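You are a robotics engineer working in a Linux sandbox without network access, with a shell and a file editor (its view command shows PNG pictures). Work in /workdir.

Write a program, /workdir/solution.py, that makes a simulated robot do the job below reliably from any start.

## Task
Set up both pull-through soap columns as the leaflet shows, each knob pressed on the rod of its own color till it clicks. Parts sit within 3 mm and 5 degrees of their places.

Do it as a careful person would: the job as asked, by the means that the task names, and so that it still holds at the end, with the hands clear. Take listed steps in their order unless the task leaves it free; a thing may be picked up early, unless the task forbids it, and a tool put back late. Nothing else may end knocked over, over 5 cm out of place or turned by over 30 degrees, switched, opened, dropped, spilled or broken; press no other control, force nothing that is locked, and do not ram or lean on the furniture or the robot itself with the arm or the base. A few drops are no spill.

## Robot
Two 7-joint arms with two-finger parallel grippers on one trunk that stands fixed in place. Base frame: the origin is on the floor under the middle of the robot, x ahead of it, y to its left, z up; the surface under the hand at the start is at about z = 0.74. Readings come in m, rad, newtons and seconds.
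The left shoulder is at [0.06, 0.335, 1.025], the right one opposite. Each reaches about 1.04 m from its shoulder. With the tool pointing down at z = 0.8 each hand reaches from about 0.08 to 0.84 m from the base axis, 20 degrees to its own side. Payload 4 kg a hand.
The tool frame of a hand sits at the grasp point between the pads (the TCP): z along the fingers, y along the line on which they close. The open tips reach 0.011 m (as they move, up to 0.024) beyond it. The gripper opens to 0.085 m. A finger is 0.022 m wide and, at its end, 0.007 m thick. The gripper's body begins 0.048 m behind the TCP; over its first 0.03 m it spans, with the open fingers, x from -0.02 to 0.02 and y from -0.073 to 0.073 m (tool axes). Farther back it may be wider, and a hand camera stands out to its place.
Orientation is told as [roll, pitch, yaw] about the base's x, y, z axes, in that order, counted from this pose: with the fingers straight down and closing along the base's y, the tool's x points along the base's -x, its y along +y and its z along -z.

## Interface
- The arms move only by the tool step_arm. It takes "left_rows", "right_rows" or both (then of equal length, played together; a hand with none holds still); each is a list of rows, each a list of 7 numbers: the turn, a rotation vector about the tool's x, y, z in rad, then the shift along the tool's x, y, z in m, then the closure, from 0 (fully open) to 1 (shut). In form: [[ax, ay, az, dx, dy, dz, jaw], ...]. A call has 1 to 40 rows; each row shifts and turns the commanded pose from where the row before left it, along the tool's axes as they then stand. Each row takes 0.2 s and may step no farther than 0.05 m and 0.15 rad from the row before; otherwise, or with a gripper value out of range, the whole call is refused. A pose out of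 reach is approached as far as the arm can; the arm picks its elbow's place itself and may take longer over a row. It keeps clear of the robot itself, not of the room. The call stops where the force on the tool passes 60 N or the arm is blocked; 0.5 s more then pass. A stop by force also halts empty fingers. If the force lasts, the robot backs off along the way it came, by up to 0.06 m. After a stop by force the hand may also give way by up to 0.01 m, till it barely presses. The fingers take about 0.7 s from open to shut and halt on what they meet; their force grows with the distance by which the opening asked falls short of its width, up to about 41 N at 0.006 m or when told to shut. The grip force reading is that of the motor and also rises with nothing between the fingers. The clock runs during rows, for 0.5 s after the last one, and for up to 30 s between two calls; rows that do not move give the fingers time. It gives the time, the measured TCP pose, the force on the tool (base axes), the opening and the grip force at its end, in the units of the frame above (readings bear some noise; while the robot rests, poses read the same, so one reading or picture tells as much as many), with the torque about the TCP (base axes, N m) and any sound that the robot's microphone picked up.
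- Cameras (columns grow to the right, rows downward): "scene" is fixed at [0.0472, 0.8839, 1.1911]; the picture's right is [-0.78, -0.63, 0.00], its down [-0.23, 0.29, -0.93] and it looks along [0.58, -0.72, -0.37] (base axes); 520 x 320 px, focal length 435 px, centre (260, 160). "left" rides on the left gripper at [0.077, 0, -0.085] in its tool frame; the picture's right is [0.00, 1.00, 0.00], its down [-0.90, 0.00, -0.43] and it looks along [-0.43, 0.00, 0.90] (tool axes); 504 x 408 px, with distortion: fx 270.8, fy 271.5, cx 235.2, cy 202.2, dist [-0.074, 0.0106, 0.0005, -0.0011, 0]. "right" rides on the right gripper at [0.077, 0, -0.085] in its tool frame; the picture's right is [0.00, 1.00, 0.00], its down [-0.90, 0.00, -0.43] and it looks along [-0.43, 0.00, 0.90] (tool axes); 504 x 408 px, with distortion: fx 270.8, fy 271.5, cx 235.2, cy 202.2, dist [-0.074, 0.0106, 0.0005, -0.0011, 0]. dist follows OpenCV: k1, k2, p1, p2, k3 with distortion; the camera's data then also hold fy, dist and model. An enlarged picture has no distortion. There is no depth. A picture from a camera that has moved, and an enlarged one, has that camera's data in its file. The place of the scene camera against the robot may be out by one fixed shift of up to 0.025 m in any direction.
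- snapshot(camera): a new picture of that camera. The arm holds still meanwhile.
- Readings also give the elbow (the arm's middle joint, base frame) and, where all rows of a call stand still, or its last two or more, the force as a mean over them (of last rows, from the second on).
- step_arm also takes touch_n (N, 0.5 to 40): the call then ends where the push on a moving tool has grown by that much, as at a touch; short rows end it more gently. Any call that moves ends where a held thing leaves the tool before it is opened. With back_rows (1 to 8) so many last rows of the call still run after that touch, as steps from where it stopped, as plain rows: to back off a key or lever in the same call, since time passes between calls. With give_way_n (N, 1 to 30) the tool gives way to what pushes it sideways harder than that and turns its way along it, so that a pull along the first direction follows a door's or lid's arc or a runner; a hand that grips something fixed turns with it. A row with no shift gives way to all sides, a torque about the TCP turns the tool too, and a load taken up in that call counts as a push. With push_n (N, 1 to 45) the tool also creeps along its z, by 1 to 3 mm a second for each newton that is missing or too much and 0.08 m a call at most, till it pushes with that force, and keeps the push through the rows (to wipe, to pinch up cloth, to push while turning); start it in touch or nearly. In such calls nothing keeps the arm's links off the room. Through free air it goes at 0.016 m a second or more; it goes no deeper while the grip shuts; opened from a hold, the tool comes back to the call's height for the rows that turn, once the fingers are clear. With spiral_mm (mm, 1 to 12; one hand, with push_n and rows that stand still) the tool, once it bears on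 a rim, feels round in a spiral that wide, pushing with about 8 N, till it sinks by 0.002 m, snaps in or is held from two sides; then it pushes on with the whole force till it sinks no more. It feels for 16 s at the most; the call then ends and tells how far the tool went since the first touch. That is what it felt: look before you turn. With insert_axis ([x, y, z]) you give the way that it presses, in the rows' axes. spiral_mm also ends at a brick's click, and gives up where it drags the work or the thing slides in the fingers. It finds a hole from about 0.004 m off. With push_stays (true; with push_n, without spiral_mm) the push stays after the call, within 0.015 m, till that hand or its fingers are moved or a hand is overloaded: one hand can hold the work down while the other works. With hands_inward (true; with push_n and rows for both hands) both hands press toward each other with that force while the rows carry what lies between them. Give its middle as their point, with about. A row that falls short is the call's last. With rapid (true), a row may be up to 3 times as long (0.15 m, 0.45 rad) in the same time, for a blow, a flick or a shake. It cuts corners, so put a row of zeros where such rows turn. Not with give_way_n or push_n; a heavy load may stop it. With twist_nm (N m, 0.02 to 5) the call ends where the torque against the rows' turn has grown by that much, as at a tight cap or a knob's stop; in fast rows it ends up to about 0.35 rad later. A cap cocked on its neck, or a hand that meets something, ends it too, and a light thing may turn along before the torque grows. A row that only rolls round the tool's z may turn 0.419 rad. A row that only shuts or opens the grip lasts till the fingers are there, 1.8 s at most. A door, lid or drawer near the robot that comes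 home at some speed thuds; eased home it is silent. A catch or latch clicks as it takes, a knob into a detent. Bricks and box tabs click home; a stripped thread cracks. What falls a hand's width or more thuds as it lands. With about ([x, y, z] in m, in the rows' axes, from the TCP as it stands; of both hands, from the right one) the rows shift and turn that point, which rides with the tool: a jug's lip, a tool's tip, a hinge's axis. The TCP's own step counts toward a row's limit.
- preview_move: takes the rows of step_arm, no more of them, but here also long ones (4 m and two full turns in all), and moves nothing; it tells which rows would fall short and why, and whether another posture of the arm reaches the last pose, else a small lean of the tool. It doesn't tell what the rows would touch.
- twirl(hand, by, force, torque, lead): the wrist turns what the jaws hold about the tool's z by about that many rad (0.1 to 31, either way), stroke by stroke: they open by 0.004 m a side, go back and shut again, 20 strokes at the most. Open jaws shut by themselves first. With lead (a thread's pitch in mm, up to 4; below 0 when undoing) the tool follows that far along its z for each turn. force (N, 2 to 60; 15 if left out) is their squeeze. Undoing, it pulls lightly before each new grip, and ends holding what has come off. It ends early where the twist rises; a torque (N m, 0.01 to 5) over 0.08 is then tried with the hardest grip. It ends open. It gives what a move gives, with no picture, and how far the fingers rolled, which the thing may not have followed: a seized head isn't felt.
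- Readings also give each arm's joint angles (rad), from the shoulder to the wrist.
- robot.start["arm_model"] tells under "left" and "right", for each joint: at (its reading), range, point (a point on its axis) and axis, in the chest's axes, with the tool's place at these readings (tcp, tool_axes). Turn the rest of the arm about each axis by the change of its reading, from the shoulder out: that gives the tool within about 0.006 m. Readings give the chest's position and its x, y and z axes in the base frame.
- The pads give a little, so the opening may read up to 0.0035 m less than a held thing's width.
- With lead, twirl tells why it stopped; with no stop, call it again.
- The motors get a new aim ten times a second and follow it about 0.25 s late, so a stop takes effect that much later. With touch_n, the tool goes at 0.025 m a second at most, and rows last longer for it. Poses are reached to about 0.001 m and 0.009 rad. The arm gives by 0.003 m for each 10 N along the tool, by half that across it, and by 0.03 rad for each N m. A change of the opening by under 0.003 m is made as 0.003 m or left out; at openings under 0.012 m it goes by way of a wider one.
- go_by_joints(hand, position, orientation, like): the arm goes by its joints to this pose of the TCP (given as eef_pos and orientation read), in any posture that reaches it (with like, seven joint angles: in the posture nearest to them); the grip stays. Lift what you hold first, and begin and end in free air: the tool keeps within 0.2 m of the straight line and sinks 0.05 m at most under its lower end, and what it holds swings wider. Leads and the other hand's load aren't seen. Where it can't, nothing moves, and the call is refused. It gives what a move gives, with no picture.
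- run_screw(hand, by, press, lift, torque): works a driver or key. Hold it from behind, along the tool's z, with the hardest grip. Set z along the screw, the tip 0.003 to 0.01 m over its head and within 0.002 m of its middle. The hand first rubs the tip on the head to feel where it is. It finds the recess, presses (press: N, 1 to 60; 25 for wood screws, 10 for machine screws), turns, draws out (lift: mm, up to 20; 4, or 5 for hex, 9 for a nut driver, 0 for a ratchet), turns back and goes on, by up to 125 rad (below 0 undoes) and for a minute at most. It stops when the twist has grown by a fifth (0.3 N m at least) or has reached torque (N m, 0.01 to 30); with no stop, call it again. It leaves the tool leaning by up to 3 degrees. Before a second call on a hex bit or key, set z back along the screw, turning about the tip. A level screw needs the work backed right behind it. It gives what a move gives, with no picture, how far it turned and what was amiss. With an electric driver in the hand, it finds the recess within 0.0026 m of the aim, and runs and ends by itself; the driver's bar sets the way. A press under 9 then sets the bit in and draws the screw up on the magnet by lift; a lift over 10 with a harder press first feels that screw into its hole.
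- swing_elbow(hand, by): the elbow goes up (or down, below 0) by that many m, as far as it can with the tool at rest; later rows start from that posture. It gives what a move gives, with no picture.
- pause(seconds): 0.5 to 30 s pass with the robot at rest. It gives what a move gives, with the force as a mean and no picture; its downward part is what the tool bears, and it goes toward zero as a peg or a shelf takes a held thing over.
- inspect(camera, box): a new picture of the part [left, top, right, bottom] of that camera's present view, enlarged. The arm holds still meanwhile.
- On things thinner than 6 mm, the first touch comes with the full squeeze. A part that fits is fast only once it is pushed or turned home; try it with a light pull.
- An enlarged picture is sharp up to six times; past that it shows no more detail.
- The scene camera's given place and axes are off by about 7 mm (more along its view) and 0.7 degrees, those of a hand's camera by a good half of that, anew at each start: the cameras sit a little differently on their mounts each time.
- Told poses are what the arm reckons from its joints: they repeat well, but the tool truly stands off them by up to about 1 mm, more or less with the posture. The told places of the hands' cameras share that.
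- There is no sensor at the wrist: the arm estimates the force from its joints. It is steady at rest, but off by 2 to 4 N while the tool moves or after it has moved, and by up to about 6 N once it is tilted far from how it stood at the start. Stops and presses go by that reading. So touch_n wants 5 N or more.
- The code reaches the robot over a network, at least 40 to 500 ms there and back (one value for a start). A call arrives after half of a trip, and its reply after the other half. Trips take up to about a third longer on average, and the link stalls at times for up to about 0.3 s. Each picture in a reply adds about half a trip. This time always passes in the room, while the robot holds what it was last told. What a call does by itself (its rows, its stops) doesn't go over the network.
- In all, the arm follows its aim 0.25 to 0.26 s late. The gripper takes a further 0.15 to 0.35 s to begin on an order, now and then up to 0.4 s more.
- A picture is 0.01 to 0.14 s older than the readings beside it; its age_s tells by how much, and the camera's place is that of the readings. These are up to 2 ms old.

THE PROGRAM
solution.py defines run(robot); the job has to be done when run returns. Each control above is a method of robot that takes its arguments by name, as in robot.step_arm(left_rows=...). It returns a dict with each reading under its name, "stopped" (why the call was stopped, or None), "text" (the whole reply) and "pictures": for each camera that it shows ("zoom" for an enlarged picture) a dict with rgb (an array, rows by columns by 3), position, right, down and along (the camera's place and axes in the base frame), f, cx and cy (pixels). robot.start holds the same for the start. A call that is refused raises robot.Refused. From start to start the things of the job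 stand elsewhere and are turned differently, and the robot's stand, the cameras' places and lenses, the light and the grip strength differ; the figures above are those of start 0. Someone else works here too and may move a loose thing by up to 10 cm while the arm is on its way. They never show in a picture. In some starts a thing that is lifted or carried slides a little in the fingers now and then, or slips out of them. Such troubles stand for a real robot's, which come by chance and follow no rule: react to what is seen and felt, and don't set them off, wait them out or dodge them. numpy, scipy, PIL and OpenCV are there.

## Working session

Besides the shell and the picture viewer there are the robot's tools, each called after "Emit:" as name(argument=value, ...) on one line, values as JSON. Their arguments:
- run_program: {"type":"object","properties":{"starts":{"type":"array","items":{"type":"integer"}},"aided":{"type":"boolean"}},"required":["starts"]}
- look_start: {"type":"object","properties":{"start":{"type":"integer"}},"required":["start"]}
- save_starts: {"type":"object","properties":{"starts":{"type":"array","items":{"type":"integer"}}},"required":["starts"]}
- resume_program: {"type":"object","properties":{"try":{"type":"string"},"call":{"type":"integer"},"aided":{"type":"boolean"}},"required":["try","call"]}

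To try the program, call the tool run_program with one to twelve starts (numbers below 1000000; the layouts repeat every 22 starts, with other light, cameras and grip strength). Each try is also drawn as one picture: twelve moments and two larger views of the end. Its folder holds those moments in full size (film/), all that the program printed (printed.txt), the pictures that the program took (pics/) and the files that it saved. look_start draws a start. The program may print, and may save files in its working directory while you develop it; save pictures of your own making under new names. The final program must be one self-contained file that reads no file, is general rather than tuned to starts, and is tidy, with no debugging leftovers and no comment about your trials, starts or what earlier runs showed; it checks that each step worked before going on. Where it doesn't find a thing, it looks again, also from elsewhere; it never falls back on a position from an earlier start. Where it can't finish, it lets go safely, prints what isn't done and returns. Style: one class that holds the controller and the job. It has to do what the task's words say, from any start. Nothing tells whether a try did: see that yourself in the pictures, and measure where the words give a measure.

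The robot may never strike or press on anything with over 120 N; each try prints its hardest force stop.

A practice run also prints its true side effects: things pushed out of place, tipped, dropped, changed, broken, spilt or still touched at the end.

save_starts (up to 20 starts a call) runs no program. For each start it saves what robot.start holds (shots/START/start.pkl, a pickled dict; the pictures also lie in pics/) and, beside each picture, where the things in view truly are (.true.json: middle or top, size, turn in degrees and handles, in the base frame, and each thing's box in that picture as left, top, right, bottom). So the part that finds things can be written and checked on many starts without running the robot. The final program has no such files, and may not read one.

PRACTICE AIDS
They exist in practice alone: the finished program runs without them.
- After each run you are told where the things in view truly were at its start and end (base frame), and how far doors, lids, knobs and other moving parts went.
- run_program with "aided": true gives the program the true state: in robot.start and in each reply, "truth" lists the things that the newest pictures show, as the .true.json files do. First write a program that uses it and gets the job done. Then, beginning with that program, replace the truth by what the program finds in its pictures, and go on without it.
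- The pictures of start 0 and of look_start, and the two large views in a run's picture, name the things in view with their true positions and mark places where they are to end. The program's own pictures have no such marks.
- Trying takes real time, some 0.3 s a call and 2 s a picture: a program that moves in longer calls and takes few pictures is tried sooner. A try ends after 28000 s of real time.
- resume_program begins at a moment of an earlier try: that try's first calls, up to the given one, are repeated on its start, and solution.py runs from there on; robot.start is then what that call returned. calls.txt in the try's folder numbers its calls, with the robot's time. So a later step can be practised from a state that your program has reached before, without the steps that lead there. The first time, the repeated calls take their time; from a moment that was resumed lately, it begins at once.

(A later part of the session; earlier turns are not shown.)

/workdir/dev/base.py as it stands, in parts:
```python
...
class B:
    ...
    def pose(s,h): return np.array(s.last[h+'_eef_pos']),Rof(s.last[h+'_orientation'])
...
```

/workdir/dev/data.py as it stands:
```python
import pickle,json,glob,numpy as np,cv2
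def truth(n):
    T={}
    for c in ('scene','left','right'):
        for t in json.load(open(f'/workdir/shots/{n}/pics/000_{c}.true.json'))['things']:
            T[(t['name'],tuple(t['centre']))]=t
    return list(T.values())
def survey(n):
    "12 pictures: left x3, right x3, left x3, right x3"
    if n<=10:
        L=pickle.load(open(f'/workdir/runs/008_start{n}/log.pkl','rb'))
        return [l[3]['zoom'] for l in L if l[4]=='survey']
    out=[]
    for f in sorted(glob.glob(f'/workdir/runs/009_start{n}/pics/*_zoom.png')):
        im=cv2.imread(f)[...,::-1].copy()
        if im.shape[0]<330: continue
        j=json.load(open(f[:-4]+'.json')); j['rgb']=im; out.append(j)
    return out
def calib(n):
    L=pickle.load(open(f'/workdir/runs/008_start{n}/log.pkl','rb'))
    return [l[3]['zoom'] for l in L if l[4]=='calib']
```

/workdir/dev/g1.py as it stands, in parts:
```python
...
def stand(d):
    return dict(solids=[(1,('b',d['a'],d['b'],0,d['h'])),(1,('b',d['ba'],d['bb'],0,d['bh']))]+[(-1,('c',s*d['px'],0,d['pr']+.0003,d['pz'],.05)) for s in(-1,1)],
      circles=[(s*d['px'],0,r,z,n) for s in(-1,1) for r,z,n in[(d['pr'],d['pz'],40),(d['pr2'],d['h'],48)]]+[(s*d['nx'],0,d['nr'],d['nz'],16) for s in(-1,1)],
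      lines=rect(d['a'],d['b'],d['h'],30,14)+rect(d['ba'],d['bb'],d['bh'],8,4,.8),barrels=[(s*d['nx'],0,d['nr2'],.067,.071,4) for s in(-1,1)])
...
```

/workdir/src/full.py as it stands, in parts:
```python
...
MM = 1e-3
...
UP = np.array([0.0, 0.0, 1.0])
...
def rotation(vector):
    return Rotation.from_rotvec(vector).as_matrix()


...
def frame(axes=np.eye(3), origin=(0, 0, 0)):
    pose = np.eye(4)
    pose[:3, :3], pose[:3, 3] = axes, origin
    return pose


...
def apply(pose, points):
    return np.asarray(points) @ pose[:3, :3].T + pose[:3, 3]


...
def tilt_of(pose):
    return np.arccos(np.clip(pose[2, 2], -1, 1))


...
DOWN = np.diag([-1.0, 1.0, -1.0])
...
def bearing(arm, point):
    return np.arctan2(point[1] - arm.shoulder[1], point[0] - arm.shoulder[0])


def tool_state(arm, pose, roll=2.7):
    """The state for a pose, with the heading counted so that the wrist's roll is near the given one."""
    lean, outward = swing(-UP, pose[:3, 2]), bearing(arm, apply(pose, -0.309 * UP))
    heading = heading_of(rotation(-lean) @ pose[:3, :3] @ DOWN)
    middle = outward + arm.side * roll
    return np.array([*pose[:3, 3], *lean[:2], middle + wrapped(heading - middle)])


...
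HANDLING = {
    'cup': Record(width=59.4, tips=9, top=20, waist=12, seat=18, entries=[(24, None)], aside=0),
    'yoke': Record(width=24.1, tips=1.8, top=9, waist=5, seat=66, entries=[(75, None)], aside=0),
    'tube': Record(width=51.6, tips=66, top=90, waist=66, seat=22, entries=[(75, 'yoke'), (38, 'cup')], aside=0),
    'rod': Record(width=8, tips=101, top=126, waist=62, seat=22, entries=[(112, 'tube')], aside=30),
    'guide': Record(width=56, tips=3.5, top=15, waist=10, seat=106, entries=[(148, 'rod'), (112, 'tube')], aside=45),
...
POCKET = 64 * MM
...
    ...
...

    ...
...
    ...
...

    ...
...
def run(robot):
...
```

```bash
    """The tool's poses for a part at that pose, turned about its axis; the first is the one nearest to the tool."""
    if is_lying(pose):
        first = np.arctan2(pose[2, 1], pose[2, 0])
    elif count > 2:
        wanted = pose[:3, :3].T @ tool[:3, 1]
        first = np.arctan2(wanted[1], wanted[0]) - np.arctan2(hold[1, 1], hold[0, 1])
    else:
        first = 0
    return [pose @ frame(rotation(UP * (first + index * 2 * np.pi / count))) @ hold for index in range(count)]


def approach_of(pose):
    return UP if is_lying(pose) else pose[:3, 2]


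class ColumnSetup:
    """Drives the arms, keeps track of the things on the table and works through the leaflet."""

    def __init__(self, robot):
        self.robot, self.readings, self.heard = robot, dict(robot.start), ''
        self.arms = [self.new_arm('left', 1), self.new_arm('right', -1)]
        self.leaflet, self.stand = new_thing('leaflet', 'white'), new_thing('stand', 'brown')
        self.steps = [Record(kind=kind, colour=colour, pocket=pocket, part=None, done=False, failures=0)
                      for kind, colour, pocket in ORDER]
        parts = [new_thing(kind, colour) for kind, colour, _ in ORDER]
        self.things = [self.leaflet, self.stand, *(new_thing('board', 'tan') for _ in range(2)),
                       *(part for part in parts if part.colour), *(new_thing('ring', 'brown') for _ in range(2)),
                       *(part for part in parts if not part.colour)]
        self.surveys = 0

    def new_arm(self, name, side):
        arm = Record(name=name, side=side, shoulder=np.array([0.06, 0.335 * side, 1.025]), lens=self.readings['pictures'][name],
                     mount=None, gray=None, jaw=0.0, load=None, hold=None, goal=None, is_parked=False)
        arm.aim = self.tool(arm)
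        arm.camera = inverse(arm.aim) @ new_view(arm.lens, name, []).told
        return arm

    # ------------------------------------------------------------ moving

    def tool(self, arm):
        axes = Rotation.from_euler('xyz', self.readings[arm.name + '_orientation']).as_matrix() @ DOWN
        return frame(axes, self.readings[arm.name + '_eef_pos'])

    def opening(self, arm):
        return float(np.clip(self.readings[arm.name + '_width'], 0, FULL_OPENING))

    def state(self, arm):
        return tool_state(arm, arm.aim, 2.9 - self.readings[arm.name + '_joint angles'][6])

    def drive(self, arm, poses, **options):
        """Plays the poses and keeps track of the commanded pose. Returns why it stopped early, if it did."""
        arm.is_parked = False
        for first in range(0, len(poses), 40):
            batch = poses[first:first + 40]
            reply = self.robot.step_arm(**{arm.name + '_rows': as_rows(arm.aim, batch, arm.jaw)}, **options)
            self.readings.update(reply)
            self.heard += reply['text']
            tool, aim = self.tool(arm), batch[-1]
            distance, angle = apart(tool, aim)
            shift = (tool - aim)[:3, 3] * (1 if reply['stopped'] or distance > 2.5 * MM else 0.25)
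            turn = rotation_vector(tool[:3, :3] @ aim[:3, :3].T) * (1 if angle > 0.04 else 0.2)
            arm.aim = nudged(aim, np.r_[shift, turn], aim[:3, 3])
            if arm.load:
                arm.load.pose = tool @ inverse(arm.hold)
                self.check_load(arm, reply['stopped'])
            if reply['stopped'] or distance > 0.015 or angle > 0.1:
                return reply['stopped'] or 'the pose is out of reach'
        return None

    def check_load(self, arm, was_stopped):
        if was_stopped and 'as was asked' not in was_stopped:
            self.readings.update(self.robot.pause(seconds=1.0))
        if not self.is_gripping(arm, arm.load):
            part, arm.load = arm.load, None
            part.pose = None
            raise RuntimeError(f'the {part.kind} slipped out of the {arm.name} hand')

    def is_gripping(self, arm, part):
        return -4.5 < self.opening(arm) / MM - HANDLING[part.kind].width < 2.5

    def set_opening(self, arm, opening):
        arm.jaw = float(np.clip(1 - opening / FULL_OPENING, 0, 1))

    def cloud(self, arm, openings, load=None, hold=None):
        tips, rest = hand_cloud(*(round(opening, 3) for opening in openings))
        carried = [apply(inverse(hold), surface(load.shape.solids, 8 * MM))] if load else []
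        return np.vstack([tips[::3], rest, *carried])

    def move(self, arm, goal, floor=CRUISE):
        """Takes the hand to the goal, over and around whatever is in the way."""
        openings = [self.opening(arm)] + ([] if arm.load else [FULL_OPENING * (1 - arm.jaw)])
        cloud, ground = self.cloud(arm, openings, arm.load, arm.hold), relief(self.others())
        legs = route(arm, self.state(arm), tool_state(arm, goal), cloud, ground, 0 if arm.load else floor)
        if legs is None:
            raise RuntimeError(f'there is no free way for the {arm.name} hand')
        poses = []
        for leg in legs:
            part = paced(leg, 0.035 if arm.load else 0.045, 0.14)
            poses += part + part[-1:]
        stopped = self.drive(arm, poses or [goal])
        if stopped:
            raise RuntimeError(f'the {arm.name} hand was stopped: {stopped}')
        if apart(self.tool(arm), goal)[0] > 2.5 * MM:
            self.drive(arm, straight(arm.aim, goal, 0.01) + [goal])

    def slide(self, arm, shift, step=0.02):
        return self.drive(arm, straight(arm.aim, shifted(arm.aim, shift), step))

    def park(self, arm):
        if not arm.is_parked:
            if not arm.load:
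                self.set_opening(arm, FULL_OPENING)
            self.move(arm, tool_pose([0.35, 0.45 * arm.side, SURVEY_HEIGHT + 0.02, 0, 0, 0.85 * arm.side]),
                      CRUISE if self.surveys else SURVEY_HEIGHT)
            arm.is_parked = True

    def take_turn(self, arm):
        for other in self.arms:
            if other is not arm:
                self.park(other)

    def can_follow(self, arm, goals):
        """Whether the robot itself expects to reach these poses one after the other."""
        states = [self.state(arm)] + [tool_state(arm, goal) for goal in goals]
        poses = [pose for leg in zip(states, states[1:]) for pose in paced(np.array(leg), 0.6, 1.4)]
        try:
            return 'every row is in reach' in self.robot.preview_move(**{arm.name + '_rows': as_rows(arm.aim, poses, arm.jaw)})['text']
        except self.robot.Refused:
            return True

    # ------------------------------------------------------------ looking

    def others(self, thing=None):
        """The things that stand on the table at known places, but for this one."""
        return [other for other in self.things
                if other is not thing and other.pose is not None and all(other is not arm.load for arm in self.arms)]

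    def look(self, arm, around=(), margin=0.012, box=None):
        """A picture from the hand's camera: the whole view, or enlarged around these things."""
        tool, lens = self.tool(arm), arm.lens
        size = np.array(lens['rgb'].shape[1::-1])
        if around:
            local = apply(inverse(tool @ arm.camera), np.vstack([apply(thing.pose, thing.shape.hull) for thing in around]))
            rays = np.clip(local[:, :2] / np.maximum(local[:, 2:], 0.02), -1.2, 1.2)
            pixels = lens['f'] * rays * (1 + lens['dist'][0] * (rays ** 2).sum(1))[:, None] + [lens['cx'], lens['cy']]
            extent = np.ptp(pixels, axis=0) + 2 * margin * lens['f'] / max(0.05, local[:, 2].min())
            extent = size * np.clip((extent / size).max(), 0.2, 1)
            corner = np.clip((pixels.min(0) + pixels.max(0) - extent) / 2, 0, size - extent)
            box = [*corner, *(corner + extent)]
        picture = self.robot.inspect(camera=arm.name, box=[int(edge) for edge in box or [0, 0, *size]])['pictures']['zoom']
        blockers = [new_thing('hand', None, tool, model(finger_solids(self.opening(arm))))]
        view = new_view(picture, arm.name, blockers + ([moved(arm.load, arm.load.pose)] if arm.load else []))
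        self.calibrate_view(arm, view)
        return view

    @staticmethod
    def calibrate_view(arm, view):
        view.gray, view.camera = arm.gray, view.told if arm.mount is None else view.told @ arm.mount

    def adopt(self, thing, found):
        """Takes over a fitted pose; what sits on the stand goes along with it."""
        pose = found.pose
        if thing is self.stand:
            wanted = np.pi / 2 if thing.pose is None else heading_of(thing.pose)
            if abs(wrapped(heading_of(pose) - wanted)) > np.pi / 2:
                pose = pose @ frame(rotation(UP * np.pi))
            for step in self.steps:
                if step.done:
                    step.part.pose = pose @ inverse(thing.pose) @ step.part.pose
        elif thing.kind in ('tube', 'yoke') and tilt_of(pose) > 2.2:
            pose = pose @ frame(rotation([np.pi, 0, 0]), 2 * thing.shape.centre)
        thing.pose = pose

    def sightings(self, thing, views, others, ways):
        """Fits of the thing at the likeliest places in the views, the best first."""
        views, fits = [unexplained(view, others) for view in views], []
        wide = views if thing.kind == 'tube' else [view for view in views if view.f < 300] or views
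        for way in ways:
            for pose in candidates(thing, attitudes(thing.kind, way), wide, 5 if thing.kind == 'tube' else 3):
                guess = moved(thing, pose)
                fits.append(fit(guess, clearest(guess, views, others, 3), others, DOUBT.get(thing.kind, LOOSE_DOUBT)))
        return sorted((found for found in fits if found.match > FOUND and self.is_possible(found, others)),
                      key=lambda found: -found.evidence)

    @staticmethod
    def is_possible(thing, others):
        """Whether the part would rest on something, outside of its like."""
        if thing.kind not in PARTS:
            return True
        hull = apply(thing.pose, thing.shape.hull)
        below = clearance([np.eye(4)], hull, relief(others).loose)[0]
        return (hull[:, 2].min() > TABLE - 6 * MM and below < 8 * MM
                and all(gap(thing, other) > 0.03 for other in others if other.kind == thing.kind))

    def find(self, thing, views):
        """Searches the views for the thing, however it rests. Returns the best fit, or None."""
        others = self.others(thing)
        fits = self.sightings(thing, views, others, ['upright'])
        if thing.kind in PARTS and not (fits and fits[0].match > (0.5 if thing.kind == 'tube' else CONVINCING)):
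            ways = {'yoke': [], 'tube': ['lying'], 'rod': ['lying'], 'knob': []}.get(thing.kind, ['inverted', 'lying'])
            fits += self.sightings(thing, views, others, ways)
        return max(fits, key=lambda found: found.evidence, default=None)

    def survey(self):
        """Looks over the whole table with both hands and finds every thing that is not on the stand."""
        views, shift = {}, 0.035 * np.array([(0, 0), (1, 1), (-1, -1), (1, -1), (-1, 1)][self.surveys % 5])
        for arm in self.arms:
            self.take_turn(arm)
            if not arm.load:
                self.set_opening(arm, FULL_OPENING)
            views[arm.name] = []
            for x, y in np.array([(0.42, 0.16), (0.62, 0.18), (0.61, 0.38), (0.38, 0.37)]) + shift:
                place = [x, y * arm.side, SURVEY_HEIGHT]
                self.move(arm, tool_pose([*place, 0, 0, bearing(arm, place) + 0.4 * arm.side]), SURVEY_HEIGHT)
                views[arm.name] += [self.look(arm, box=box) for box in (None, (0, 30, 280, 257), (200, 30, 480, 257))]
            if arm.gray is None:
                arm.gray = table_gray(views[arm.name])
        self.surveys += 1
        for arm in self.arms[::-1]:
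            for view in views[arm.name]:
                self.calibrate_view(arm, view)
        for arm in self.arms[::-1]:
            if arm.mount is None:
                self.place_things([self.leaflet, self.stand], sum(views.values(), []), keep=True)
                views[arm.name] += self.calibrate(arm)
                for view in views[arm.name]:
                    self.calibrate_view(arm, view)
        busy = [arm.load for arm in self.arms] + [step.part for step in self.steps if step.done]
        self.place_things([thing for thing in self.things if all(thing is not other for other in busy)], sum(views.values(), []))

    def place_things(self, things, views, keep=False):
        """Confirms the things that are where they were, then searches for the rest."""
        missing = []
        for thing in things:
            if thing.pose is not None and not keep:
                others = self.others(thing)
                guess = moved(thing, thing.pose if thing.kind in PARTS else levelled(thing.pose))
                found = fit(guess, clearest(guess, views, others, 3), others, DOUBT.get(thing.kind, LOOSE_DOUBT))
                if found.match > FOUND + 0.1:
                    self.adopt(thing, found)
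                    continue
            if thing.pose is None or not keep:
                missing.append(thing)
        for thing in missing:
            if thing.kind in PARTS:
                thing.pose = None
        for thing in missing:
            found = self.find(thing, views)
            if found:
                self.adopt(thing, found)

    def calibrate(self, arm):
        """Finds how the camera sits on the hand, from views of the stand from all sides."""
        if self.stand.pose is None:
            raise RuntimeError('the stand was not found')
        self.take_turn(arm)
        centre, ground, views = centre_of(self.stand), relief(self.others()), []
        outward = bearing(arm, centre)
        for roll, out, across in ((0.45, 0.0, 0.0), (1.8, 0.3, 0.0), (3.3, 0.45, 0.0), (4.7, 0.15, 0.25)):
            for distance, more in itertools.product((0.30, 0.34, 0.38), (0, 0.15, 0.3)):
                lean = rotation(UP * outward) @ [across * arm.side, -out - more, 0]
                pose = tool_pose([0, 0, 0, *lean[:2], outward + arm.side * roll])
                pose = shifted(pose, centre - apply(pose @ arm.camera, UP * distance))
                if (pose[2, 3] > CRUISE - 0.01 and strain(arm, pose) < 0.9
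                        and clearance([pose], hand_cloud(FULL_OPENING)[1], ground.wide)[0] > 0.025 and self.can_follow(arm, [pose])):
                    self.move(arm, pose)
                    views.append(self.look(arm, [self.stand], 0.025))
                    break
        fits = [(fit(self.stand, [view], [self.leaflet] * (self.leaflet.pose is not None), (0.007, 0.007, 0.01, 0.05)), view) for view in views]
        fits = [(found, trace(found, view, [])) for found, view in fits if found.match > CONVINCING]
        if len(fits) < 3:
            self.stand.pose = None
            raise RuntimeError('the stand was not seen well enough to calibrate on')
        arm.mount, self.stand.pose = mount_correction(self.stand, fits)
        return views

    def refresh(self, view, skip=None):
        """Follows up any loose thing that the view should show and does not."""
        seated = [step.part for step in self.steps if step.done]
        for thing in self.others(skip):
            if thing.kind in PARTS and all(thing is not part for part in seated):
                others = self.others(thing)
                part = trace(thing, view, others)
                if part and part.share > 0.5 and fit(thing, [view], others, LOOSE_DOUBT).match < FOUND:
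                    found = self.find(thing, [view])
                    if found and found.match > FOUND + 0.1 and gap(found, thing) < 0.14:
                        self.adopt(thing, found)

    def measure(self, part, views):
        """The best fit of a loose part near its known place."""
        others = self.others(part)
        best = fit(part, views, others, LOOSE_DOUBT)
        if best.match < CONVINCING + 0.1 or part.kind == 'knob':
            best = max([best] + [fit(guess, views, others, LOOSE_DOUBT) for guess in other_attitudes(part)],
                       key=lambda found: found.evidence)
        return best

    def locate(self, arm, part):
        """Finds the part from above, also where someone has moved it."""
        whole, close = self.look(arm), self.look(arm, [part], 0.02)
        self.refresh(whole, part)
        found = self.measure(part, [close])
        if found.match < FOUND + 0.05:
            found = self.find(part, [whole])
        if not found:
            part.pose = None
            raise RuntimeError(f'the {part.kind} is no longer where it was')
        self.adopt(part, found)

    def locate_stand(self, view):
        others = self.others(self.stand)
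        found = fit(moved(self.stand, levelled(self.stand.pose)), [view], others, (0.003, 0.001, 0.002, 0.02))
        if found.match < FOUND + 0.1:
            seated = [step.part for step in self.steps if step.done]
            loose = [other for other in others if all(other is not part for part in seated)]
            fits = self.sightings(self.stand, [view], loose, ['upright'])
            if not fits:
                self.is_lost = True
                raise RuntimeError('the stand is no longer where it was')
            found = fits[0]
        self.adopt(self.stand, found)

    def measure_load(self, arm):
        """Finds how the part sits in the fingers."""
        part, tool = arm.load, self.tool(arm)
        view = self.look(arm, [part], 0.012)
        view.blockers = view.blockers[:1]
        guess = moved(part, part.pose)
        guess.colour = None if part.colour in ('white', 'black') else part.colour
        doubt = (0.002, 0.002, 0.04, 0.03)
        best = fit(guess, [view], [], doubt)
        if best.match < CONVINCING:
            grip = apply(tool, UP * (fingertip(self.opening(arm)) - 6 * MM))
            slips = [nudged(guess.pose, np.r_[-UP * drop, tool[:3, 1] * angle], grip)
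                     for angle in (-0.36, -0.24, -0.12, 0, 0.12, 0.24, 0.36) for drop in (0, 5 * MM, 10 * MM)]
            best = max([best] + [fit(moved(guess, pose), [view], [], doubt) for pose in slips], key=lambda found: found.evidence)
        if best.match > FOUND:
            part.pose, arm.hold = best.pose, inverse(best.pose) @ tool

    # ------------------------------------------------------------ planning

    def seat(self, step):
        return self.stand.pose @ frame(origin=(step.pocket * POCKET, 0, HANDLING[step.kind].seat * MM))

    def free_spots(self, part):
        """Places on the boards where the part can stand, those nearest to both arms first."""
        ground, cloud = relief(self.others(part)), surface(part.shape.solids, 6 * MM)
        spots = [frame(origin=point) for board in self.others() if board.kind == 'board'
                 for point in apply(levelled(board.pose), lattice(np.linspace(-72, 72, 7), np.linspace(-117, 117, 11), [6]) * MM)]
        room = clearance(spots, cloud + UP * MM, cv2.dilate(ground.wide, np.ones((9, 9))))
        chosen = []
        for spot in sorted(itertools.compress(spots, room > 0), key=lambda spot: np.hypot(spot[0, 3] - 0.45, spot[1, 3])
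                           + 2 * abs(spot[1, 3] - part.pose[1, 3]) * (spot[1, 3] * part.pose[1, 3] < 0)):
            if all(apart(spot, other)[0] > 0.06 for other in chosen):
                chosen.append(spot)
        return [Record(pose=spot, rise=0.02, step=None) for spot in chosen[:4]]

    def seat_goal(self, step):
        facts = HANDLING[step.kind]
        return Record(pose=self.seat(step), rise=(facts.entries[0][0] - facts.seat + 16) * MM, step=step)

    def pose_costs(self, arm, poses, room, ceiling):
        """The cost of working at each pose, given the cost of the room there; the arm must also reach the ceiling."""
        costs = np.array(room, float)
        for index in np.nonzero(np.isfinite(costs))[0]:
            pose = poses[index]
            roll, effort = roll_of(arm, pose), max(strain(arm, shifted(pose, UP * rise)) for rise in (0, max(0, ceiling - pose[2, 3])))
            usable = effort < 1 and 0.3 < roll < 5.15
            costs[index] += 1.2 * effort ** 2 + 0.6 * tilt_of(pose @ frame(DOWN)) + 0.3 * ramp(roll, 0.6, 0.3) if usable else np.inf
        return costs

    def placings(self, arm, part, hold, goal, ground, least):
        """The tool's poses that put the part at the goal, and their costs."""
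        width = HANDLING[part.kind].width * MM
        poses = spun(goal.pose, hold, arm.aim, 24 if part.shape.is_round else 2)
        room = crowding(poses, (width, width + 12 * MM), ground, least)
        return poses, self.pose_costs(arm, poses, room, max(CRUISE, poses[0][2, 3] + goal.rise))

    def plans(self, part, goals):
        """Ways to take the part to one of the goals, the cheapest first."""
        ground, width, plans = relief(self.others(part)), HANDLING[part.kind].width * MM, []
        for cost, hold, opening in grips(part):
            if len(plans) >= 6 and cost > sorted(plan.cost for plan in plans)[5]:
                break
            for arm in self.arms:
                picks = spun(part.pose, hold, arm.aim, 24 if part.shape.is_round and not is_lying(part.pose) else 2)
                room = np.maximum(*(crowding([shifted(pick, approach_of(part.pose) * rise) for pick in picks],
                                             (width, opening), ground, 1.0 * MM) for rise in (0, 0.03)))
                pick_costs = self.pose_costs(arm, picks, room, CRUISE)
                if not np.isfinite(pick_costs).any():
                    continue
                headings = np.array([tool_state(arm, pick)[5] for pick in picks])
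                pick_costs += abs(headings - self.state(arm)[5]) * (0.5 if apart(arm.aim, picks[0])[0] < 0.2 else 0.08)
                for goal in goals:
                    places, place_costs = self.placings(arm, part, hold, goal, ground, 0.5 * MM)
                    turns = abs(headings[:, None] - [tool_state(arm, place)[5] for place in places])
                    costs = cost + pick_costs[:, None] + place_costs + 0.1 * turns + 0.5 * (arm.side * part.pose[1, 3] < 0)
                    for _ in range(2):
                        first, second = np.unravel_index(costs.argmin(), costs.shape)
                        if np.isfinite(costs[first, second]):
                            plans.append(Record(cost=costs[first, second], arm=arm, pick=picks[first], place=places[second],
                                                opening=opening, goal=goal, hold=hold))
                        costs[abs(headings - headings[first]) < 0.6] = np.inf
        return sorted(plans, key=lambda plan: plan.cost)

    def plan(self, part, step):
        """How to take the part to its seat or, failing that, to a place where it stands upright in reach of both arms."""
        ground, width = relief(self.others(part)), HANDLING[part.kind].width * MM
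        for goals in ([] if is_lying(part.pose) else [self.seat_goal(step)], None):
            for plan in self.plans(part, self.free_spots(part) if goals is None else goals)[:10]:
                arm, above = plan.arm, shifted(plan.place, UP * plan.goal.rise)
                legs = route(arm, tool_state(arm, plan.pick), tool_state(arm, above), self.cloud(arm, [width], part, plan.hold), ground, 0)
                if legs:
                    self.take_turn(arm)
                    way = [shifted(plan.pick, UP * 0.06), plan.pick, tool_pose(legs[1][0]), tool_pose(legs[1][-1]), plan.place]
                    if self.can_follow(arm, way):
                        return plan
        raise RuntimeError(f'no hand can take the {part.kind} from where it is')

    def placing(self, arm, goal):
        """The tool's pose that puts the held part at the goal, as the part now sits in the fingers."""
        poses, costs = self.placings(arm, arm.load, arm.hold, goal, relief(self.others()), -2 * MM)
        costs += 0.6 * abs(np.array([tool_state(arm, pose)[5] for pose in poses]) - arm.heading)
        if not np.isfinite(costs.min()):
            raise RuntimeError(f'the {arm.load.kind} cannot be put down as it is held')
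        arm.heading = tool_state(arm, poses[costs.argmin()])[5]
        return poses[costs.argmin()]

    # ------------------------------------------------------------ handling

    def fetch(self, part, step):
        """Grips the part and lifts it. Returns the arm that holds it."""
        for looks in range(6):
            plan = self.plan(part, step)
            arm, approach = plan.arm, approach_of(part.pose)
            rise = (HANDLING[part.kind].top - HANDLING[part.kind].tips + 22) * MM + (0.02 if is_lying(part.pose) else 0)
            hover = shifted(plan.pick, approach * rise)
            distance, angle = apart(self.tool(arm), hover)
            self.set_opening(arm, plan.opening)
            if looks > 1 and distance < 0.008 and angle < 0.15:
                break
            is_above = looks and np.linalg.norm((self.tool(arm) - hover)[:2, 3]) < 0.06
            self.move(arm, hover if is_above else shifted(hover, UP * max(0.02, CRUISE - hover[2, 3])), 0 if is_above else CRUISE)
            self.locate(arm, part)
        else:
            raise RuntimeError(f'the {part.kind} was not seen at the same place twice')
        near = shifted(plan.pick, approach * (rise - 0.012))
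        self.drive(arm, straight(arm.aim, near, 0.008))
        lag = (self.tool(arm) - arm.aim)[:3, 3]
        late = shifted(plan.pick, approach * 0.004 - lag)
        self.drive(arm, straight(arm.aim, late, 0.005) + straight(late, shifted(plan.pick, -lag), 0.002), touch_n=8)
        if apart(self.tool(arm), plan.pick)[0] > 3.5 * MM:
            raise RuntimeError(f'the fingers met something on their way to the {part.kind}')
        self.set_opening(arm, 0)
        self.drive(arm, [arm.aim])
        if not self.is_gripping(arm, part):
            self.set_opening(arm, plan.opening)
            self.drive(arm, [arm.aim])
            raise RuntimeError(f'the {part.kind} is not in the grip')
        arm.load, arm.hold, arm.goal = part, plan.hold, plan.goal
        arm.heading = tool_state(arm, plan.place)[5]
        self.slide(arm, UP * 0.025, 0.009)
        return arm

    def release(self, arm, rise):
        """Lets go of the load and draws the hand off upward."""
        part, arm.load = arm.load, None
        self.set_opening(arm, HANDLING[part.kind].width * MM + 12 * MM)
        self.drive(arm, [arm.aim])
        self.slide(arm, UP * rise, 0.015)

    def set_down(self, arm, goal):
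        """Stands the load on a free spot."""
        self.move(arm, shifted(self.placing(arm, goal), UP * goal.rise))
        self.measure_load(arm)
        place = self.placing(arm, goal)
        self.move(arm, shifted(place, UP * 0.012))
        self.drive(arm, straight(arm.aim, shifted(place, -UP * 0.004), 0.0015), touch_n=6)
        arm.load.pose = goal.pose
        self.release(arm, 0.06)

    def entries(self, arm, step):
        """The points at which the part's foot meets the parts that take it, the highest first."""
        facts, points = HANDLING[step.kind], []
        for height, kind in facts.entries:
            point = apply(self.stand.pose, [step.pocket * POCKET, 0, height * MM])
            host = next((other for other in self.steps if other.kind == kind and other.pocket in (0, step.pocket)), None)
            if host:
                guess = moved(host.part, self.seat(host))
                guess.colour = None
                top = new_thing('top', None, frame(origin=point), model([disc(36 if kind != 'rod' else 14, -25, 0)]))
                found = fit(guess, [self.look(arm, [top], 0.006)], self.others(host.part), SEATED_DOUBT)
                if found.match > FOUND + 0.1:
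                    point[:2] = apply(found.pose, apply(inverse(guess.pose), point))[:2]
            points.append(point)
        return points

    def insert(self, arm, step):
        """Lowers the held part into its seat by sight and by feel, and lets go of it there."""
        part, facts = arm.load, HANDLING[step.kind]
        for _ in range(3):
            goal = self.seat_goal(step)
            above = shifted(self.placing(arm, goal), UP * goal.rise)
            aside = shifted(above, -unit(above[:3, 0] * [1, 1, 0]) * facts.aside * MM)
            is_free = strain(arm, aside) < 1 and clearance([aside], self.cloud(arm, [facts.width * MM], part, arm.hold), relief(self.others()).loose)[0] > 6 * MM
            self.move(arm, aside if is_free else above)
            whole = self.look(arm)
            self.locate_stand(whole)
            self.measure_load(arm)
            if apart(self.seat(step), goal.pose)[0] < 0.01 and apart(self.placing(arm, goal), above)[1] < 0.25:
                break
        entries, goal = self.entries(arm, step), self.seat_goal(step)
        place = self.placing(arm, goal)

        def tool_at(point, rise):
            return shifted(place, point + UP * rise - goal.pose[:3, 3])

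        self.move(arm, tool_at(entries[0], 0.016))
        self.drive(arm, straight(arm.aim, tool_at(entries[0], 0.005), 0.004))
        lag = ((self.tool(arm) - arm.aim) @ inverse(arm.hold))[:3, 3] * [1, 1, 0]
        way = [tool_at(point - lag, rise) for point in entries for rise in (0.004, -0.003)]
        bottom = np.array([*entries[-1][:2], goal.pose[2, 3]]) - lag
        if entries[-1][2] - bottom[2] > 0.01:
            way.append(tool_at(bottom, 0.003))
        way.append(tool_at(bottom, -0.003))
        for force in (8, 12, 16):
            poses = []
            for end in way:
                start = poses[-1] if poses else arm.aim
                if end[2, 3] < start[2, 3]:
                    poses += straight(start, end, 0.0045 if start[2, 3] - end[2, 3] > 0.012 else 0.0015)
            self.drive(arm, poses, touch_n=force)
            if part.pose[2, 3] - goal.pose[2, 3] < 1.5 * MM or step.kind == 'knob' and part.pose[2, 3] < entries[0][2] - 5 * MM:
                break
        else:
            height = part.pose[2, 3]
            self.slide(arm, UP * (entries[0][2] + 0.016 - height), 0.008)
            raise RuntimeError(f'the {part.kind} stuck {(height - goal.pose[2, 3]) / MM:.0f} mm above its seat')
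        if step.kind == 'knob':
            self.heard = ''
            self.drive(arm, straight(arm.aim, shifted(arm.aim, -UP * 0.025), 0.001), touch_n=35)
            self.slide(arm, UP * 0.002)
        self.release(arm, (facts.top - facts.tips + 45) * MM + 0.025 * (step.kind == 'guide'))

    def confirm(self, arm, step):
        """Looks whether the part sits in its place."""
        part = step.part
        whole = self.look(arm)
        part.pose = self.seat(step)
        self.locate_stand(whole)
        self.refresh(whole, part)
        seat = part.pose = self.seat(step)
        view = self.look(arm, [part], 0.01)
        guess = moved(part, seat)
        guess.colour = None
        found = fit(guess, [view], self.others(part), (0.0015, 0.002, 0.02, 0.02))
        off = np.linalg.norm(apply(found.pose, UP * HANDLING[step.kind].top * MM) - apply(seat, UP * HANDLING[step.kind].top * MM))
        if found.match < FOUND or off > 3 * MM or tilt_of(found.pose) > np.radians(4):
            raise RuntimeError(f'the {part.kind} does not sit in its place')
        part.pose, step.done = found.pose, True

    def advance(self, step):
        """Takes the step's part one move further: to its seat, or to a better place to start from."""
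        arm = next((arm for arm in self.arms if arm.load), None)
        if not arm:
            seated = [other.part for other in self.steps if other.done]
            parts = [thing for thing in self.things if (thing.kind, thing.colour) == (step.kind, step.colour)
                     and all(thing is not other for other in seated)]
            if self.stand.pose is None or any(thing.pose is None for thing in self.things if thing.kind in PARTS):
                self.survey()
            parts = [part for part in parts if part.pose is not None]
            if not parts:
                raise RuntimeError(f'the {step.kind} was not found')
            step.part = max(parts, key=lambda part: step.pocket * part.pose[1, 3])
            arm = self.fetch(step.part, step)
        if arm.goal.step:
            self.insert(arm, step)
            self.confirm(arm, step)
        else:
            self.set_down(arm, arm.goal)

    def back_off(self):
        """Draws each empty hand straight up from whatever it is near."""
        for arm in self.arms:
            if not arm.load and arm.aim[2, 3] < CRUISE:
                self.slide(arm, UP * min(0.08, CRUISE - arm.aim[2, 3]), 0.015)

    def run(self):
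        for step in self.steps:
            while not step.done and step.failures < 3:
                try:
                    self.advance(step)
                except (RuntimeError, self.robot.Refused) as trouble:
                    print('Trouble:', trouble)
                    step.failures += 1
                    self.back_off()
            if not step.done:
                break
        for arm in self.arms:
            self.park(arm)
        print('Not done:', [step.kind for step in self.steps if not step.done])


def run(robot):
    ColumnSetup(robot).run()
E
sed -i 's/^import itertools/import functools\nimport itertools/' src/a_vision.py
cat > dev/wrap.py <<'E'


# ================= DEV ONLY =================
import pickle as _pk, time as _tm, traceback as _tb, sys as _sys
_D = Record(log=open('log.txt', 'w', buffering=1), ev=[], n=0, t0=_tm.time(), job=None, truth=[], depth=0)
def _say(*a): print(f"{_D.job.readings['clock'] if _D.job else 0:6.1f}", *a, file=_D.log)
def _ps(p): return None if p is None else f"{(p[:3,3]*1e3).round(1).tolist()} t{np.degrees(tilt_of(p)):.1f} h{np.degrees(heading_of(p)):.1f}"
class _Proxy:
    def __init__(s, r): s._r = r; s.start = r.start; s.Refused = r.Refused; s.calls = 0
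    def __getattr__(s, name):
        def f(**k):
            s.calls += 1
            try: r = getattr(s._r, name)(**k)
            except s._r.Refused as e: _say('REFUSED', name, e); raise
            if r.get('truth'): _D.truth = r['truth']
            if name == 'inspect': _D.n += 1
            elif name == 'preview_move':
                if 'every row' not in r['text']: _say('  preview', r['text'][:200].replace('\n', ' '))
            else:
                h = 'left' if 'left_rows' in k or k.get('hand') == 'left' else 'right'
                extra = [l for l in r['text'].split('\n') if not l.startswith(('clock', 'left', 'right', 'chest'))]
                _say(f"  #{s.calls} {h[0]} n{len(k.get(h+'_rows', []))}", {a: b for a, b in k.items() if 'rows' not in a} or '', (np.array(r[h+'_eef_pos'])*1e3).round(1).tolist(), 'F', list(map(float,r[h+'_wrist_force'])), 'w', round(r[h+'_width']*1e3, 1), 'j', np.round(r[h+'_joint angles'], 1).tolist()[3:], *extra)
            return r
        return f
_nv = new_view
def new_view(picture, hand, blockers):
    v = _nv(picture, hand, blockers); v.index = _D.n; v.rgb = picture['rgb']; return v
_fit = fit
def _lite(t): return dict(kind=t.kind, colour=t.colour, pose=t.pose, solids=t.shape.solids if t.kind == 'hand' else None)
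_D.views = {}
def fit(thing, views, others, doubt):
    r = _fit(thing, views, others, doubt)
    f = _sys._getframe(1)
    while f.f_code.co_name.startswith('<'): f = f.f_back
    for v in views: _D.views[v.index] = dict(told=v.told, camera=v.camera, f=v.f, middle=v.middle, gray=v.gray, hand=v.hand, blockers=[_lite(b) for b in v.blockers], rgb=cv2.imencode('.png', v.rgb)[1] if v.index not in _D.views else _D.views[v.index]['rgb'])
    _D.ev.append(dict(who=f.f_code.co_name, clock=_D.job.readings['clock'], start=_lite(thing), pose=r.pose, match=r.match, evidence=r.evidence, views=[v.index for v in views], others=[_lite(o) for o in others], doubt=doubt, truth=[t for t in _D.truth if thing.kind in t['name']]))
    if f.f_code.co_name in ('locate_stand', 'entries', 'confirm', 'calibrate'):
        rel = inverse(_D.job.stand.pose) @ r.pose
        _say(f'  fit[{len(_D.ev)-1}]', f.f_code.co_name, thing.kind, f'm{r.match:.2f}', 'rel', _ps(rel))
    return r
def _wrap(name, after):
    old = getattr(ColumnSetup, name)
    def f(self, *a, **k):
        t = _tm.process_time(); r = old(self, *a, **k); m = after(self, r, *a)
        if m is not None: _say(name, m, f'[{_tm.process_time()-t:.1f}s ev{len(_D.ev)}]')
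        return r
    setattr(ColumnSetup, name, f)
_wrap('survey', lambda s, r: ''.join(f"\n   {t.kind} {t.colour} {_ps(t.pose)}" for t in s.things))
_wrap('calibrate', lambda s, r, a: f"{a.name} {(a.mount[:3,3]*1e3).round(1)} {(rotation_vector(a.mount[:3,:3])*1e3).round(1)} {_ps(s.stand.pose)}")
_wrap('measure', lambda s, r, p, v: f"{p.kind} m{r.match:.2f} {_ps(r.pose)}")
_wrap('find', lambda s, r, p, v: f"{p.kind} m{r.match:.2f} {_ps(r.pose)}" if r else f'{p.kind} NONE')
_wrap('plan', lambda s, r, p, st: f"{p.kind} {r.arm.name} cost {r.cost:.2f} lean {np.degrees(tilt_of(r.hold@frame(DOWN))):.0f} open {r.opening*1e3:.0f} roll {roll_of(r.arm,r.pick):.1f}->{roll_of(r.arm,r.place):.1f} {'seat' if r.goal.step else 'spot'}")
_wrap('measure_load', lambda s, r, a: f"{a.load.kind} m{max(e['match'] for e in _D.ev[-1:]):.2f} in tool {_ps(frame(DOWN)@inverse(a.hold))}")
_wrap('confirm', lambda s, r, a, st: f"{st.kind} OK")
_rel = ColumnSetup.release
def _release(self, arm, *a):
    _say('release', arm.load.kind, 'rel', _ps(inverse(self.stand.pose) @ arm.load.pose)); return _rel(self, arm, *a)
ColumnSetup.release = _release
_adv = ColumnSetup.advance
def _advance(self, step):
    _say('=== advance', step.kind, step.colour, step.pocket, f'real {_tm.time()-_D.t0:.0f}')
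    try: return _adv(self, step)
    except Exception as e: _say('TROUBLE', repr(e)); raise
ColumnSetup.advance = _advance
def run(robot):
    try:
        _D.job = ColumnSetup(_Proxy(robot))
        if _DEV.get('steps'): _D.job.steps = _D.job.steps[:_DEV['steps']]
        _D.job.run()
    except Exception: print(_tb.format_exc()[-900:]); _say(_tb.format_exc())
    finally:
        _pk.dump((_D.ev, _D.views), open('ev.pkl', 'wb')); print(f"clock {_D.job.readings['clock']} real {_tm.time()-_D.t0:.0f}")
E
cat > dev/build.py <<'E'
import sys
s=open('/workdir/src/a_vision.py').read()+open('/workdir/src/b_job.py').read()
open('/workdir/src/full.py','w').write(s)
if 'final' not in sys.argv:
    opt={a.split('=')[0]:eval(a.split('=')[1]) for a in sys.argv[1:]}
    s+=f'\n_DEV = {opt!r}\n'+open('/workdir/dev/wrap.py').read()
open('/workdir/solution.py','w').write(s)
compile(s,'solution.py','exec')
E
python dev/build.py; wc src/*.py
```

```text
   620   3836  30853 src/a_vision.py
   795   5090  43455 src/b_job.py
  1415   8926  74308 src/full.py
  2830  17852 148616 total
```

```bash
cd /workdir && cat > dev/mock.py <<'E'
import sys,time,pickle; sys.path[:0]=['/workdir/dev','/workdir/src']
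import full as S
from full import *
from data import truth
class Mock:
    class Refused(Exception): pass
    def __init__(s,n):
        s.start=pickle.load(open(f'/workdir/shots/{n}/start.pkl','rb')); s.r=dict(s.start); s.job=None; s.t=0; s.floor=None
    def step_arm(s,touch_n=None,**k):
        (key,rows),=k.items(); h=key[:-5]; arm=[a for a in s.job.arms if a.name==h][0]; T=s.job.tool(arm); assert 0<len(rows)<=40,len(rows)
        for r in rows:
            assert np.linalg.norm(r[:3])<=.15 and np.linalg.norm(r[3:6])<=.05 and 0<=r[6]<=1,r
            T=T@frame(rotation(r[:3]),r[3:6]); s.worst=max(getattr(s,'worst',0),np.linalg.norm(apply(T,-.309*UP)-arm.shoulder))
        s.t+=.2*len(rows)+.6
        roll=arm.side*(tool_state(arm,T)[5]-bearing(arm,apply(T,-.309*UP)))
        w=.085*(1-rows[-1][6])
        if w==0: w=s.width
        s.r.update({h+'_eef_pos':T[:3,3],h+'_orientation':Rotation.from_matrix(T[:3,:3]@DOWN).as_euler('xyz'),h+'_width':w,h+'_joint angles':[0]*6+[2.9-roll],'stopped':None,'text':'click'})
        return s.r
    def preview_move(s,**k):
        (key,rows),=k.items(); assert 0<len(rows)<=40,len(rows); return {'text':'every row is in reach'}
    def pause(s,**k): return s.r
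class J(ColumnSetup):
    def look(s,*a,**k): return None
    def locate(s,*a): pass
    def locate_stand(s,*a): pass
    def measure_load(s,*a): pass
    def entries(s,arm,step): return [apply(s.stand.pose,[step.pocket*POCKET,0,h*MM]) for h,_ in HANDLING[step.kind].entries]
    def confirm(s,arm,step): step.part.pose=s.seat(step); step.done=True
    def fetch(s,part,step):
        s.robot.width=HANDLING[part.kind].width*MM; a=super().fetch(part,step); p=s.last
        s.msg+=f" {part.kind[0]}{a.name[0].upper()}{np.degrees(tilt_of(p.hold@frame(DOWN))):.0f}{'' if p.goal.step else '*'}/{p.cost:.1f}"; return a
    def plan(s,*a): s.last=super().plan(*a); return s.last
def load(n):
    r=Mock(n); j=J(r); r.job=j; j.msg=f'{n}'; j.surveys=1
    W,_=pickle.load(open(f'/tmp/w{n}.pkl','rb'))
    for w in W:
        t=[t for t in j.things if t.kind==w.kind and t.pose is None and (t.colour==w.colour)]
        if not t: continue
        if n==11 and w.kind=='tube' and w.match<.3: w.pose=frame(origin=np.array([q for q in truth(n) if 'tube' in q['name'] and q['centre'][1]<0][0]['centre'])-[0,0,.045])
        if w.kind=='knob' and w.colour=='pink' and n in(15,16): w.pose=frame(rotation(UP*(1.5 if n==15 else -.3))@rotation([0,1.66,0])); w.pose[:3,3]=np.array([q for q in truth(n) if 'pink knob' in q['name']][0]['centre'])-w.pose[:3,2]*.011
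        j.adopt(t[0],w)
    return r,j
if __name__=='__main__':
  for n in map(int,sys.argv[1:]):
    r,j=load(n); t=time.time(); j.run(); print(j.msg,f'sim {r.t:.0f} cpu {time.time()-t:.0f} reach {r.worst:.3f}',flush=True)
E
export OMP_NUM_THREADS=1 OPENBLAS_NUM_THREADS=1; python dev/mock.py 0
```

```text
Not done: []
0 cR0/0.1 cL0/0.0 yL0/0.7 tL0/0.0 tR0/0.0 rR0/0.3 rL0/0.1 gL0/0.6 gR0/1.0 kR0/0.6 kR12/1.5 sim 286 cpu 17 reach 0.707
```

```bash
cd /workdir && export OMP_NUM_THREADS=1 OPENBLAS_NUM_THREADS=1; (python dev/mock.py 1 2 3 4 5 6 7 8 9 10 > /tmp/a.txt 2>&1 & python dev/mock.py 11 12 13 14 15 16 17 18 19 20 21 > /tmp/b.txt 2>&1; wait); cat /tmp/a.txt /tmp/b.txt | grep -v 'Not done: \[\]' | uniq | cut -c1-220
```

```text
1 cR0/0.0 cL0/0.0 yL0/0.7 tL0/0.0 tR0/0.1 rR0/0.0 rL0/0.1 gL0/1.3 gR0/1.1 kR0/0.7 kR0/0.7 sim 292 cpu 16 reach 0.682
2 cR0/0.1 cL0/0.1 yL0/0.0 tL0/0.0 tR0/0.1 rR0/0.1 rL0/0.0 gL0/1.0 gR0/0.6 kR0/1.4 kR0/1.1 sim 287 cpu 17 reach 0.671
3 cR0/0.5 cL0/0.1 yL0/0.8 tL0/0.0 tR0/0.2 rR12/0.8 rL0/0.0 gL0/1.0 gR0/1.2 kR0/0.9 kR0/0.7 sim 291 cpu 23 reach 0.712
4 cR12/0.8 cL0/0.0 yL0/0.1 tL0/0.1 tR0/0.0 rR0/0.0 rL0/0.0 gL0/1.1 gR0/1.0 kR0/0.7 kR0/0.7 sim 289 cpu 21 reach 0.679
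5 cR0/0.0 cL0/0.0 yL0/1.3 tL0/0.1 tR0/0.0 rR0/0.0 rL0/0.1 gL12/1.7 gR0/1.1 kR0/0.7 kR0/0.8 sim 300 cpu 21 reach 0.680
6 cR0/0.1 cL0/0.0 yL0/0.7 tL0/0.0 tR0/0.2 rL0/0.5 rL0/0.0 gL0/1.0 gR0/1.2 kR0/0.8 kR12/1.5 sim 284 cpu 18 reach 0.705
7 cR0/0.1 cL12/0.7 yL0/1.3 tL0/0.0 tR0/0.0 rR0/0.0 rL0/0.0 gL0/1.1 gR0/1.3 kR0/0.6 kR0/0.6 sim 291 cpu 16 reach 0.687
8 cR0/0.4 cL0/0.0 yL0/0.7 tL0/0.0 tR0/0.0 rR0/0.0 rL0/0.1 gL0/1.1 gR0/1.1 kR0/0.6 kR12/2.2 sim 291 cpu 16 reach 0.660
9 cR0/0.1 cL0/0.2 yL0/0.7 tL0/0.2 tR0/0.0 rR0/0.0 rL0/0.8 gL0/1.4 gR0/1.0 kR0/0.7 kR0/0.6 sim 287 cpu 17 reach 0.723
10 cR0/0.0 cL0/0.2 yL0/0.7 tL0/0.1 tR0/0.0 rR0/0.0 rL0/0.8 gL0/1.3 gR0/1.0 kR0/0.7 kR0/1.1 sim 290 cpu 16 reach 0.721
11 cR0/0.0 cL0/0.3 yL0/0.8 tL0/0.0 tR0/0.0 rR0/0.0 rL0/0.0 gL0/0.6 gR0/1.0 kR0/0.6 kR0/0.7 sim 291 cpu 15 reach 0.715
12 cR0/0.1 cL0/0.6 yL0/0.5 tL0/0.2 tR0/0.0 rR0/0.0 rL0/0.0 gL0/1.1 gR0/1.1 kR0/1.2 kR12/1.3 sim 284 cpu 26 reach 0.665
13 cR0/0.0 cL0/0.0 yL0/0.1 tL0/0.0 tR0/0.0 rR0/0.0 rL0/0.0 gL12/1.7 gR12/1.7 kR0/0.6 kR0/0.8 sim 291 cpu 18 reach 0.694
14 cR0/0.6 cL12/1.1 yL0/0.1 tL0/0.0 tR0/0.0 rR0/0.0 rL0/0.0 gL0/1.0 gR0/1.0 kR0/0.1 kR0/0.7 sim 283 cpu 25 reach 0.683
15 cR0/0.0 cL0/0.0 yL0/1.1 tL0/0.1 tR0/0.0 rR0/0.0 rL0/0.4 gL0/1.2 gR0/1.2 kR0/0.7 kR58*/4.1 kL0/1.1 sim 320 cpu 24 reach 0.713
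Trouble: no hand can take the knob from where it is
Not done: ['knob']
16 cR12/1.2 cL0/0.0 yL12/1.5 tL0/0.0 tR12/0.8 rR12/0.8 rL0/0.0 gL0/1.0 gR12/1.8 kR12/1.5 sim 266 cpu 21 reach 0.713
17 cR0/0.6 cL0/0.5 yL0/0.2 tL0/0.0 tR0/0.0 rR0/0.0 rL0/0.0 gL0/1.2 gR0/1.0 kR0/0.6 kR0/0.7 sim 288 cpu 17 reach 0.694
18 cR0/0.4 cL0/0.3 yL0/0.6 tL0/0.1 tR0/0.3 rR12/0.8 rL0/0.0 gL12/1.7 gR0/1.3 kR0/1.0 kR0/0.6 sim 288 cpu 19 reach 0.725
Trouble: no hand can take the yoke from where it is
Not done: ['yoke', 'tube', 'tube', 'rod', 'rod', 'guide', 'guide', 'knob', 'knob']
19 cL0/0.5 cL0/0.2 sim 61 cpu 3 reach 0.666
20 cR0/0.0 cL0/0.1 yL0/0.8 tL0/0.0 tR0/0.0 rR0/0.0 rL0/0.0 gL12/1.9 gR0/1.3 kL0/1.2 kR0/0.7 sim 303 cpu 17 reach 0.668
21 cR0/0.0 cL0/0.1 yL0/0.7 tL0/0.0 tL0/0.6 rR0/0.0 rL0/0.1 gL12/2.0 gR0/0.9 kR0/0.7 kR0/0.6 sim 293 cpu 17 reach 0.654
```

Emit:
run_program(starts=[0], aided=true)

```text
start 0: the program ran to its end; ended at 655 s after 407 calls; force stops 0; side effects: none; picture: runs/010_start0/film.png
truly, at the start (base frame, m): column stand middle [0.602, 0.073, 0.777], turned -87.0 degrees; double ring yoke middle [0.665, 0.438, 0.75], turned -120.0 degrees; end cup middle [0.518, 0.394, 0.756], turned 133.0 degrees; column tube middle [0.627, 0.265, 0.791], turned -70.0 degrees; pink disc rod middle [0.545, 0.316, 0.809], turned -87.0 degrees; spoked rod guide middle [0.404, 0.427, 0.753], turned -21.0 degrees; end cup middle [0.389, -0.132, 0.755], turned -19.0 degrees; column tube middle [0.662, -0.129, 0.791], turned -130.0 degrees; teal disc rod middle [0.589, -0.339, 0.809], turned -19.0 degrees; spoked rod guide middle [0.697, -0.324, 0.753], turned 127.0 degrees; pink knob middle [0.572, -0.118, 0.755], turned 159.0 degrees; teal knob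 middle [0.478, -0.171, 0.757], turned -129.0 degrees; right column parts board middle [0.552, -0.236, 0.746], turned -89.0 degrees; left column parts board middle [0.543, 0.366, 0.746], turned -87.0 degrees
truly, at the end (base frame, m): column stand middle [0.602, 0.073, 0.777], turned -87.0 degrees; double ring yoke middle [0.602, 0.073, 0.81], turned -86.0 degrees; end cup middle [0.598, 0.137, 0.767], turned 136.0 degrees; column tube middle [0.597, 0.137, 0.806], turned -67.0 degrees; pink disc rod middle [0.597, 0.137, 0.824], turned -87.0 degrees; spoked rod guide middle [0.597, 0.137, 0.852], turned -19.0 degrees; end cup middle [0.606, 0.009, 0.767], turned -15.0 degrees; column tube middle [0.606, 0.008, 0.806], turned -129.0 degrees; teal disc rod middle [0.606, 0.007, 0.824], turned -13.0 degrees; spoked rod guide middle [0.606, 0.007, 0.852], turned 127.0 degrees; pink knob middle [0.572, -0.118, 0.755], turned 159.0 degrees; teal knob middle [0.606, 0.007, 0.888], turned -115.0 degrees; left column parts board middle [0.543, 0.366, 0.746], turned -87.0 degrees; right column parts board middle [0.552, -0.236, 0.746], turned -89.0 degrees
Trouble: the tube is no longer where it was
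Trouble: the knob does not sit in its place
Trouble: the knob does not sit in its place
Trouble: the knob does not sit in its place
Not done: ['knob', 'knob']
clock 654.4 real 1032
```

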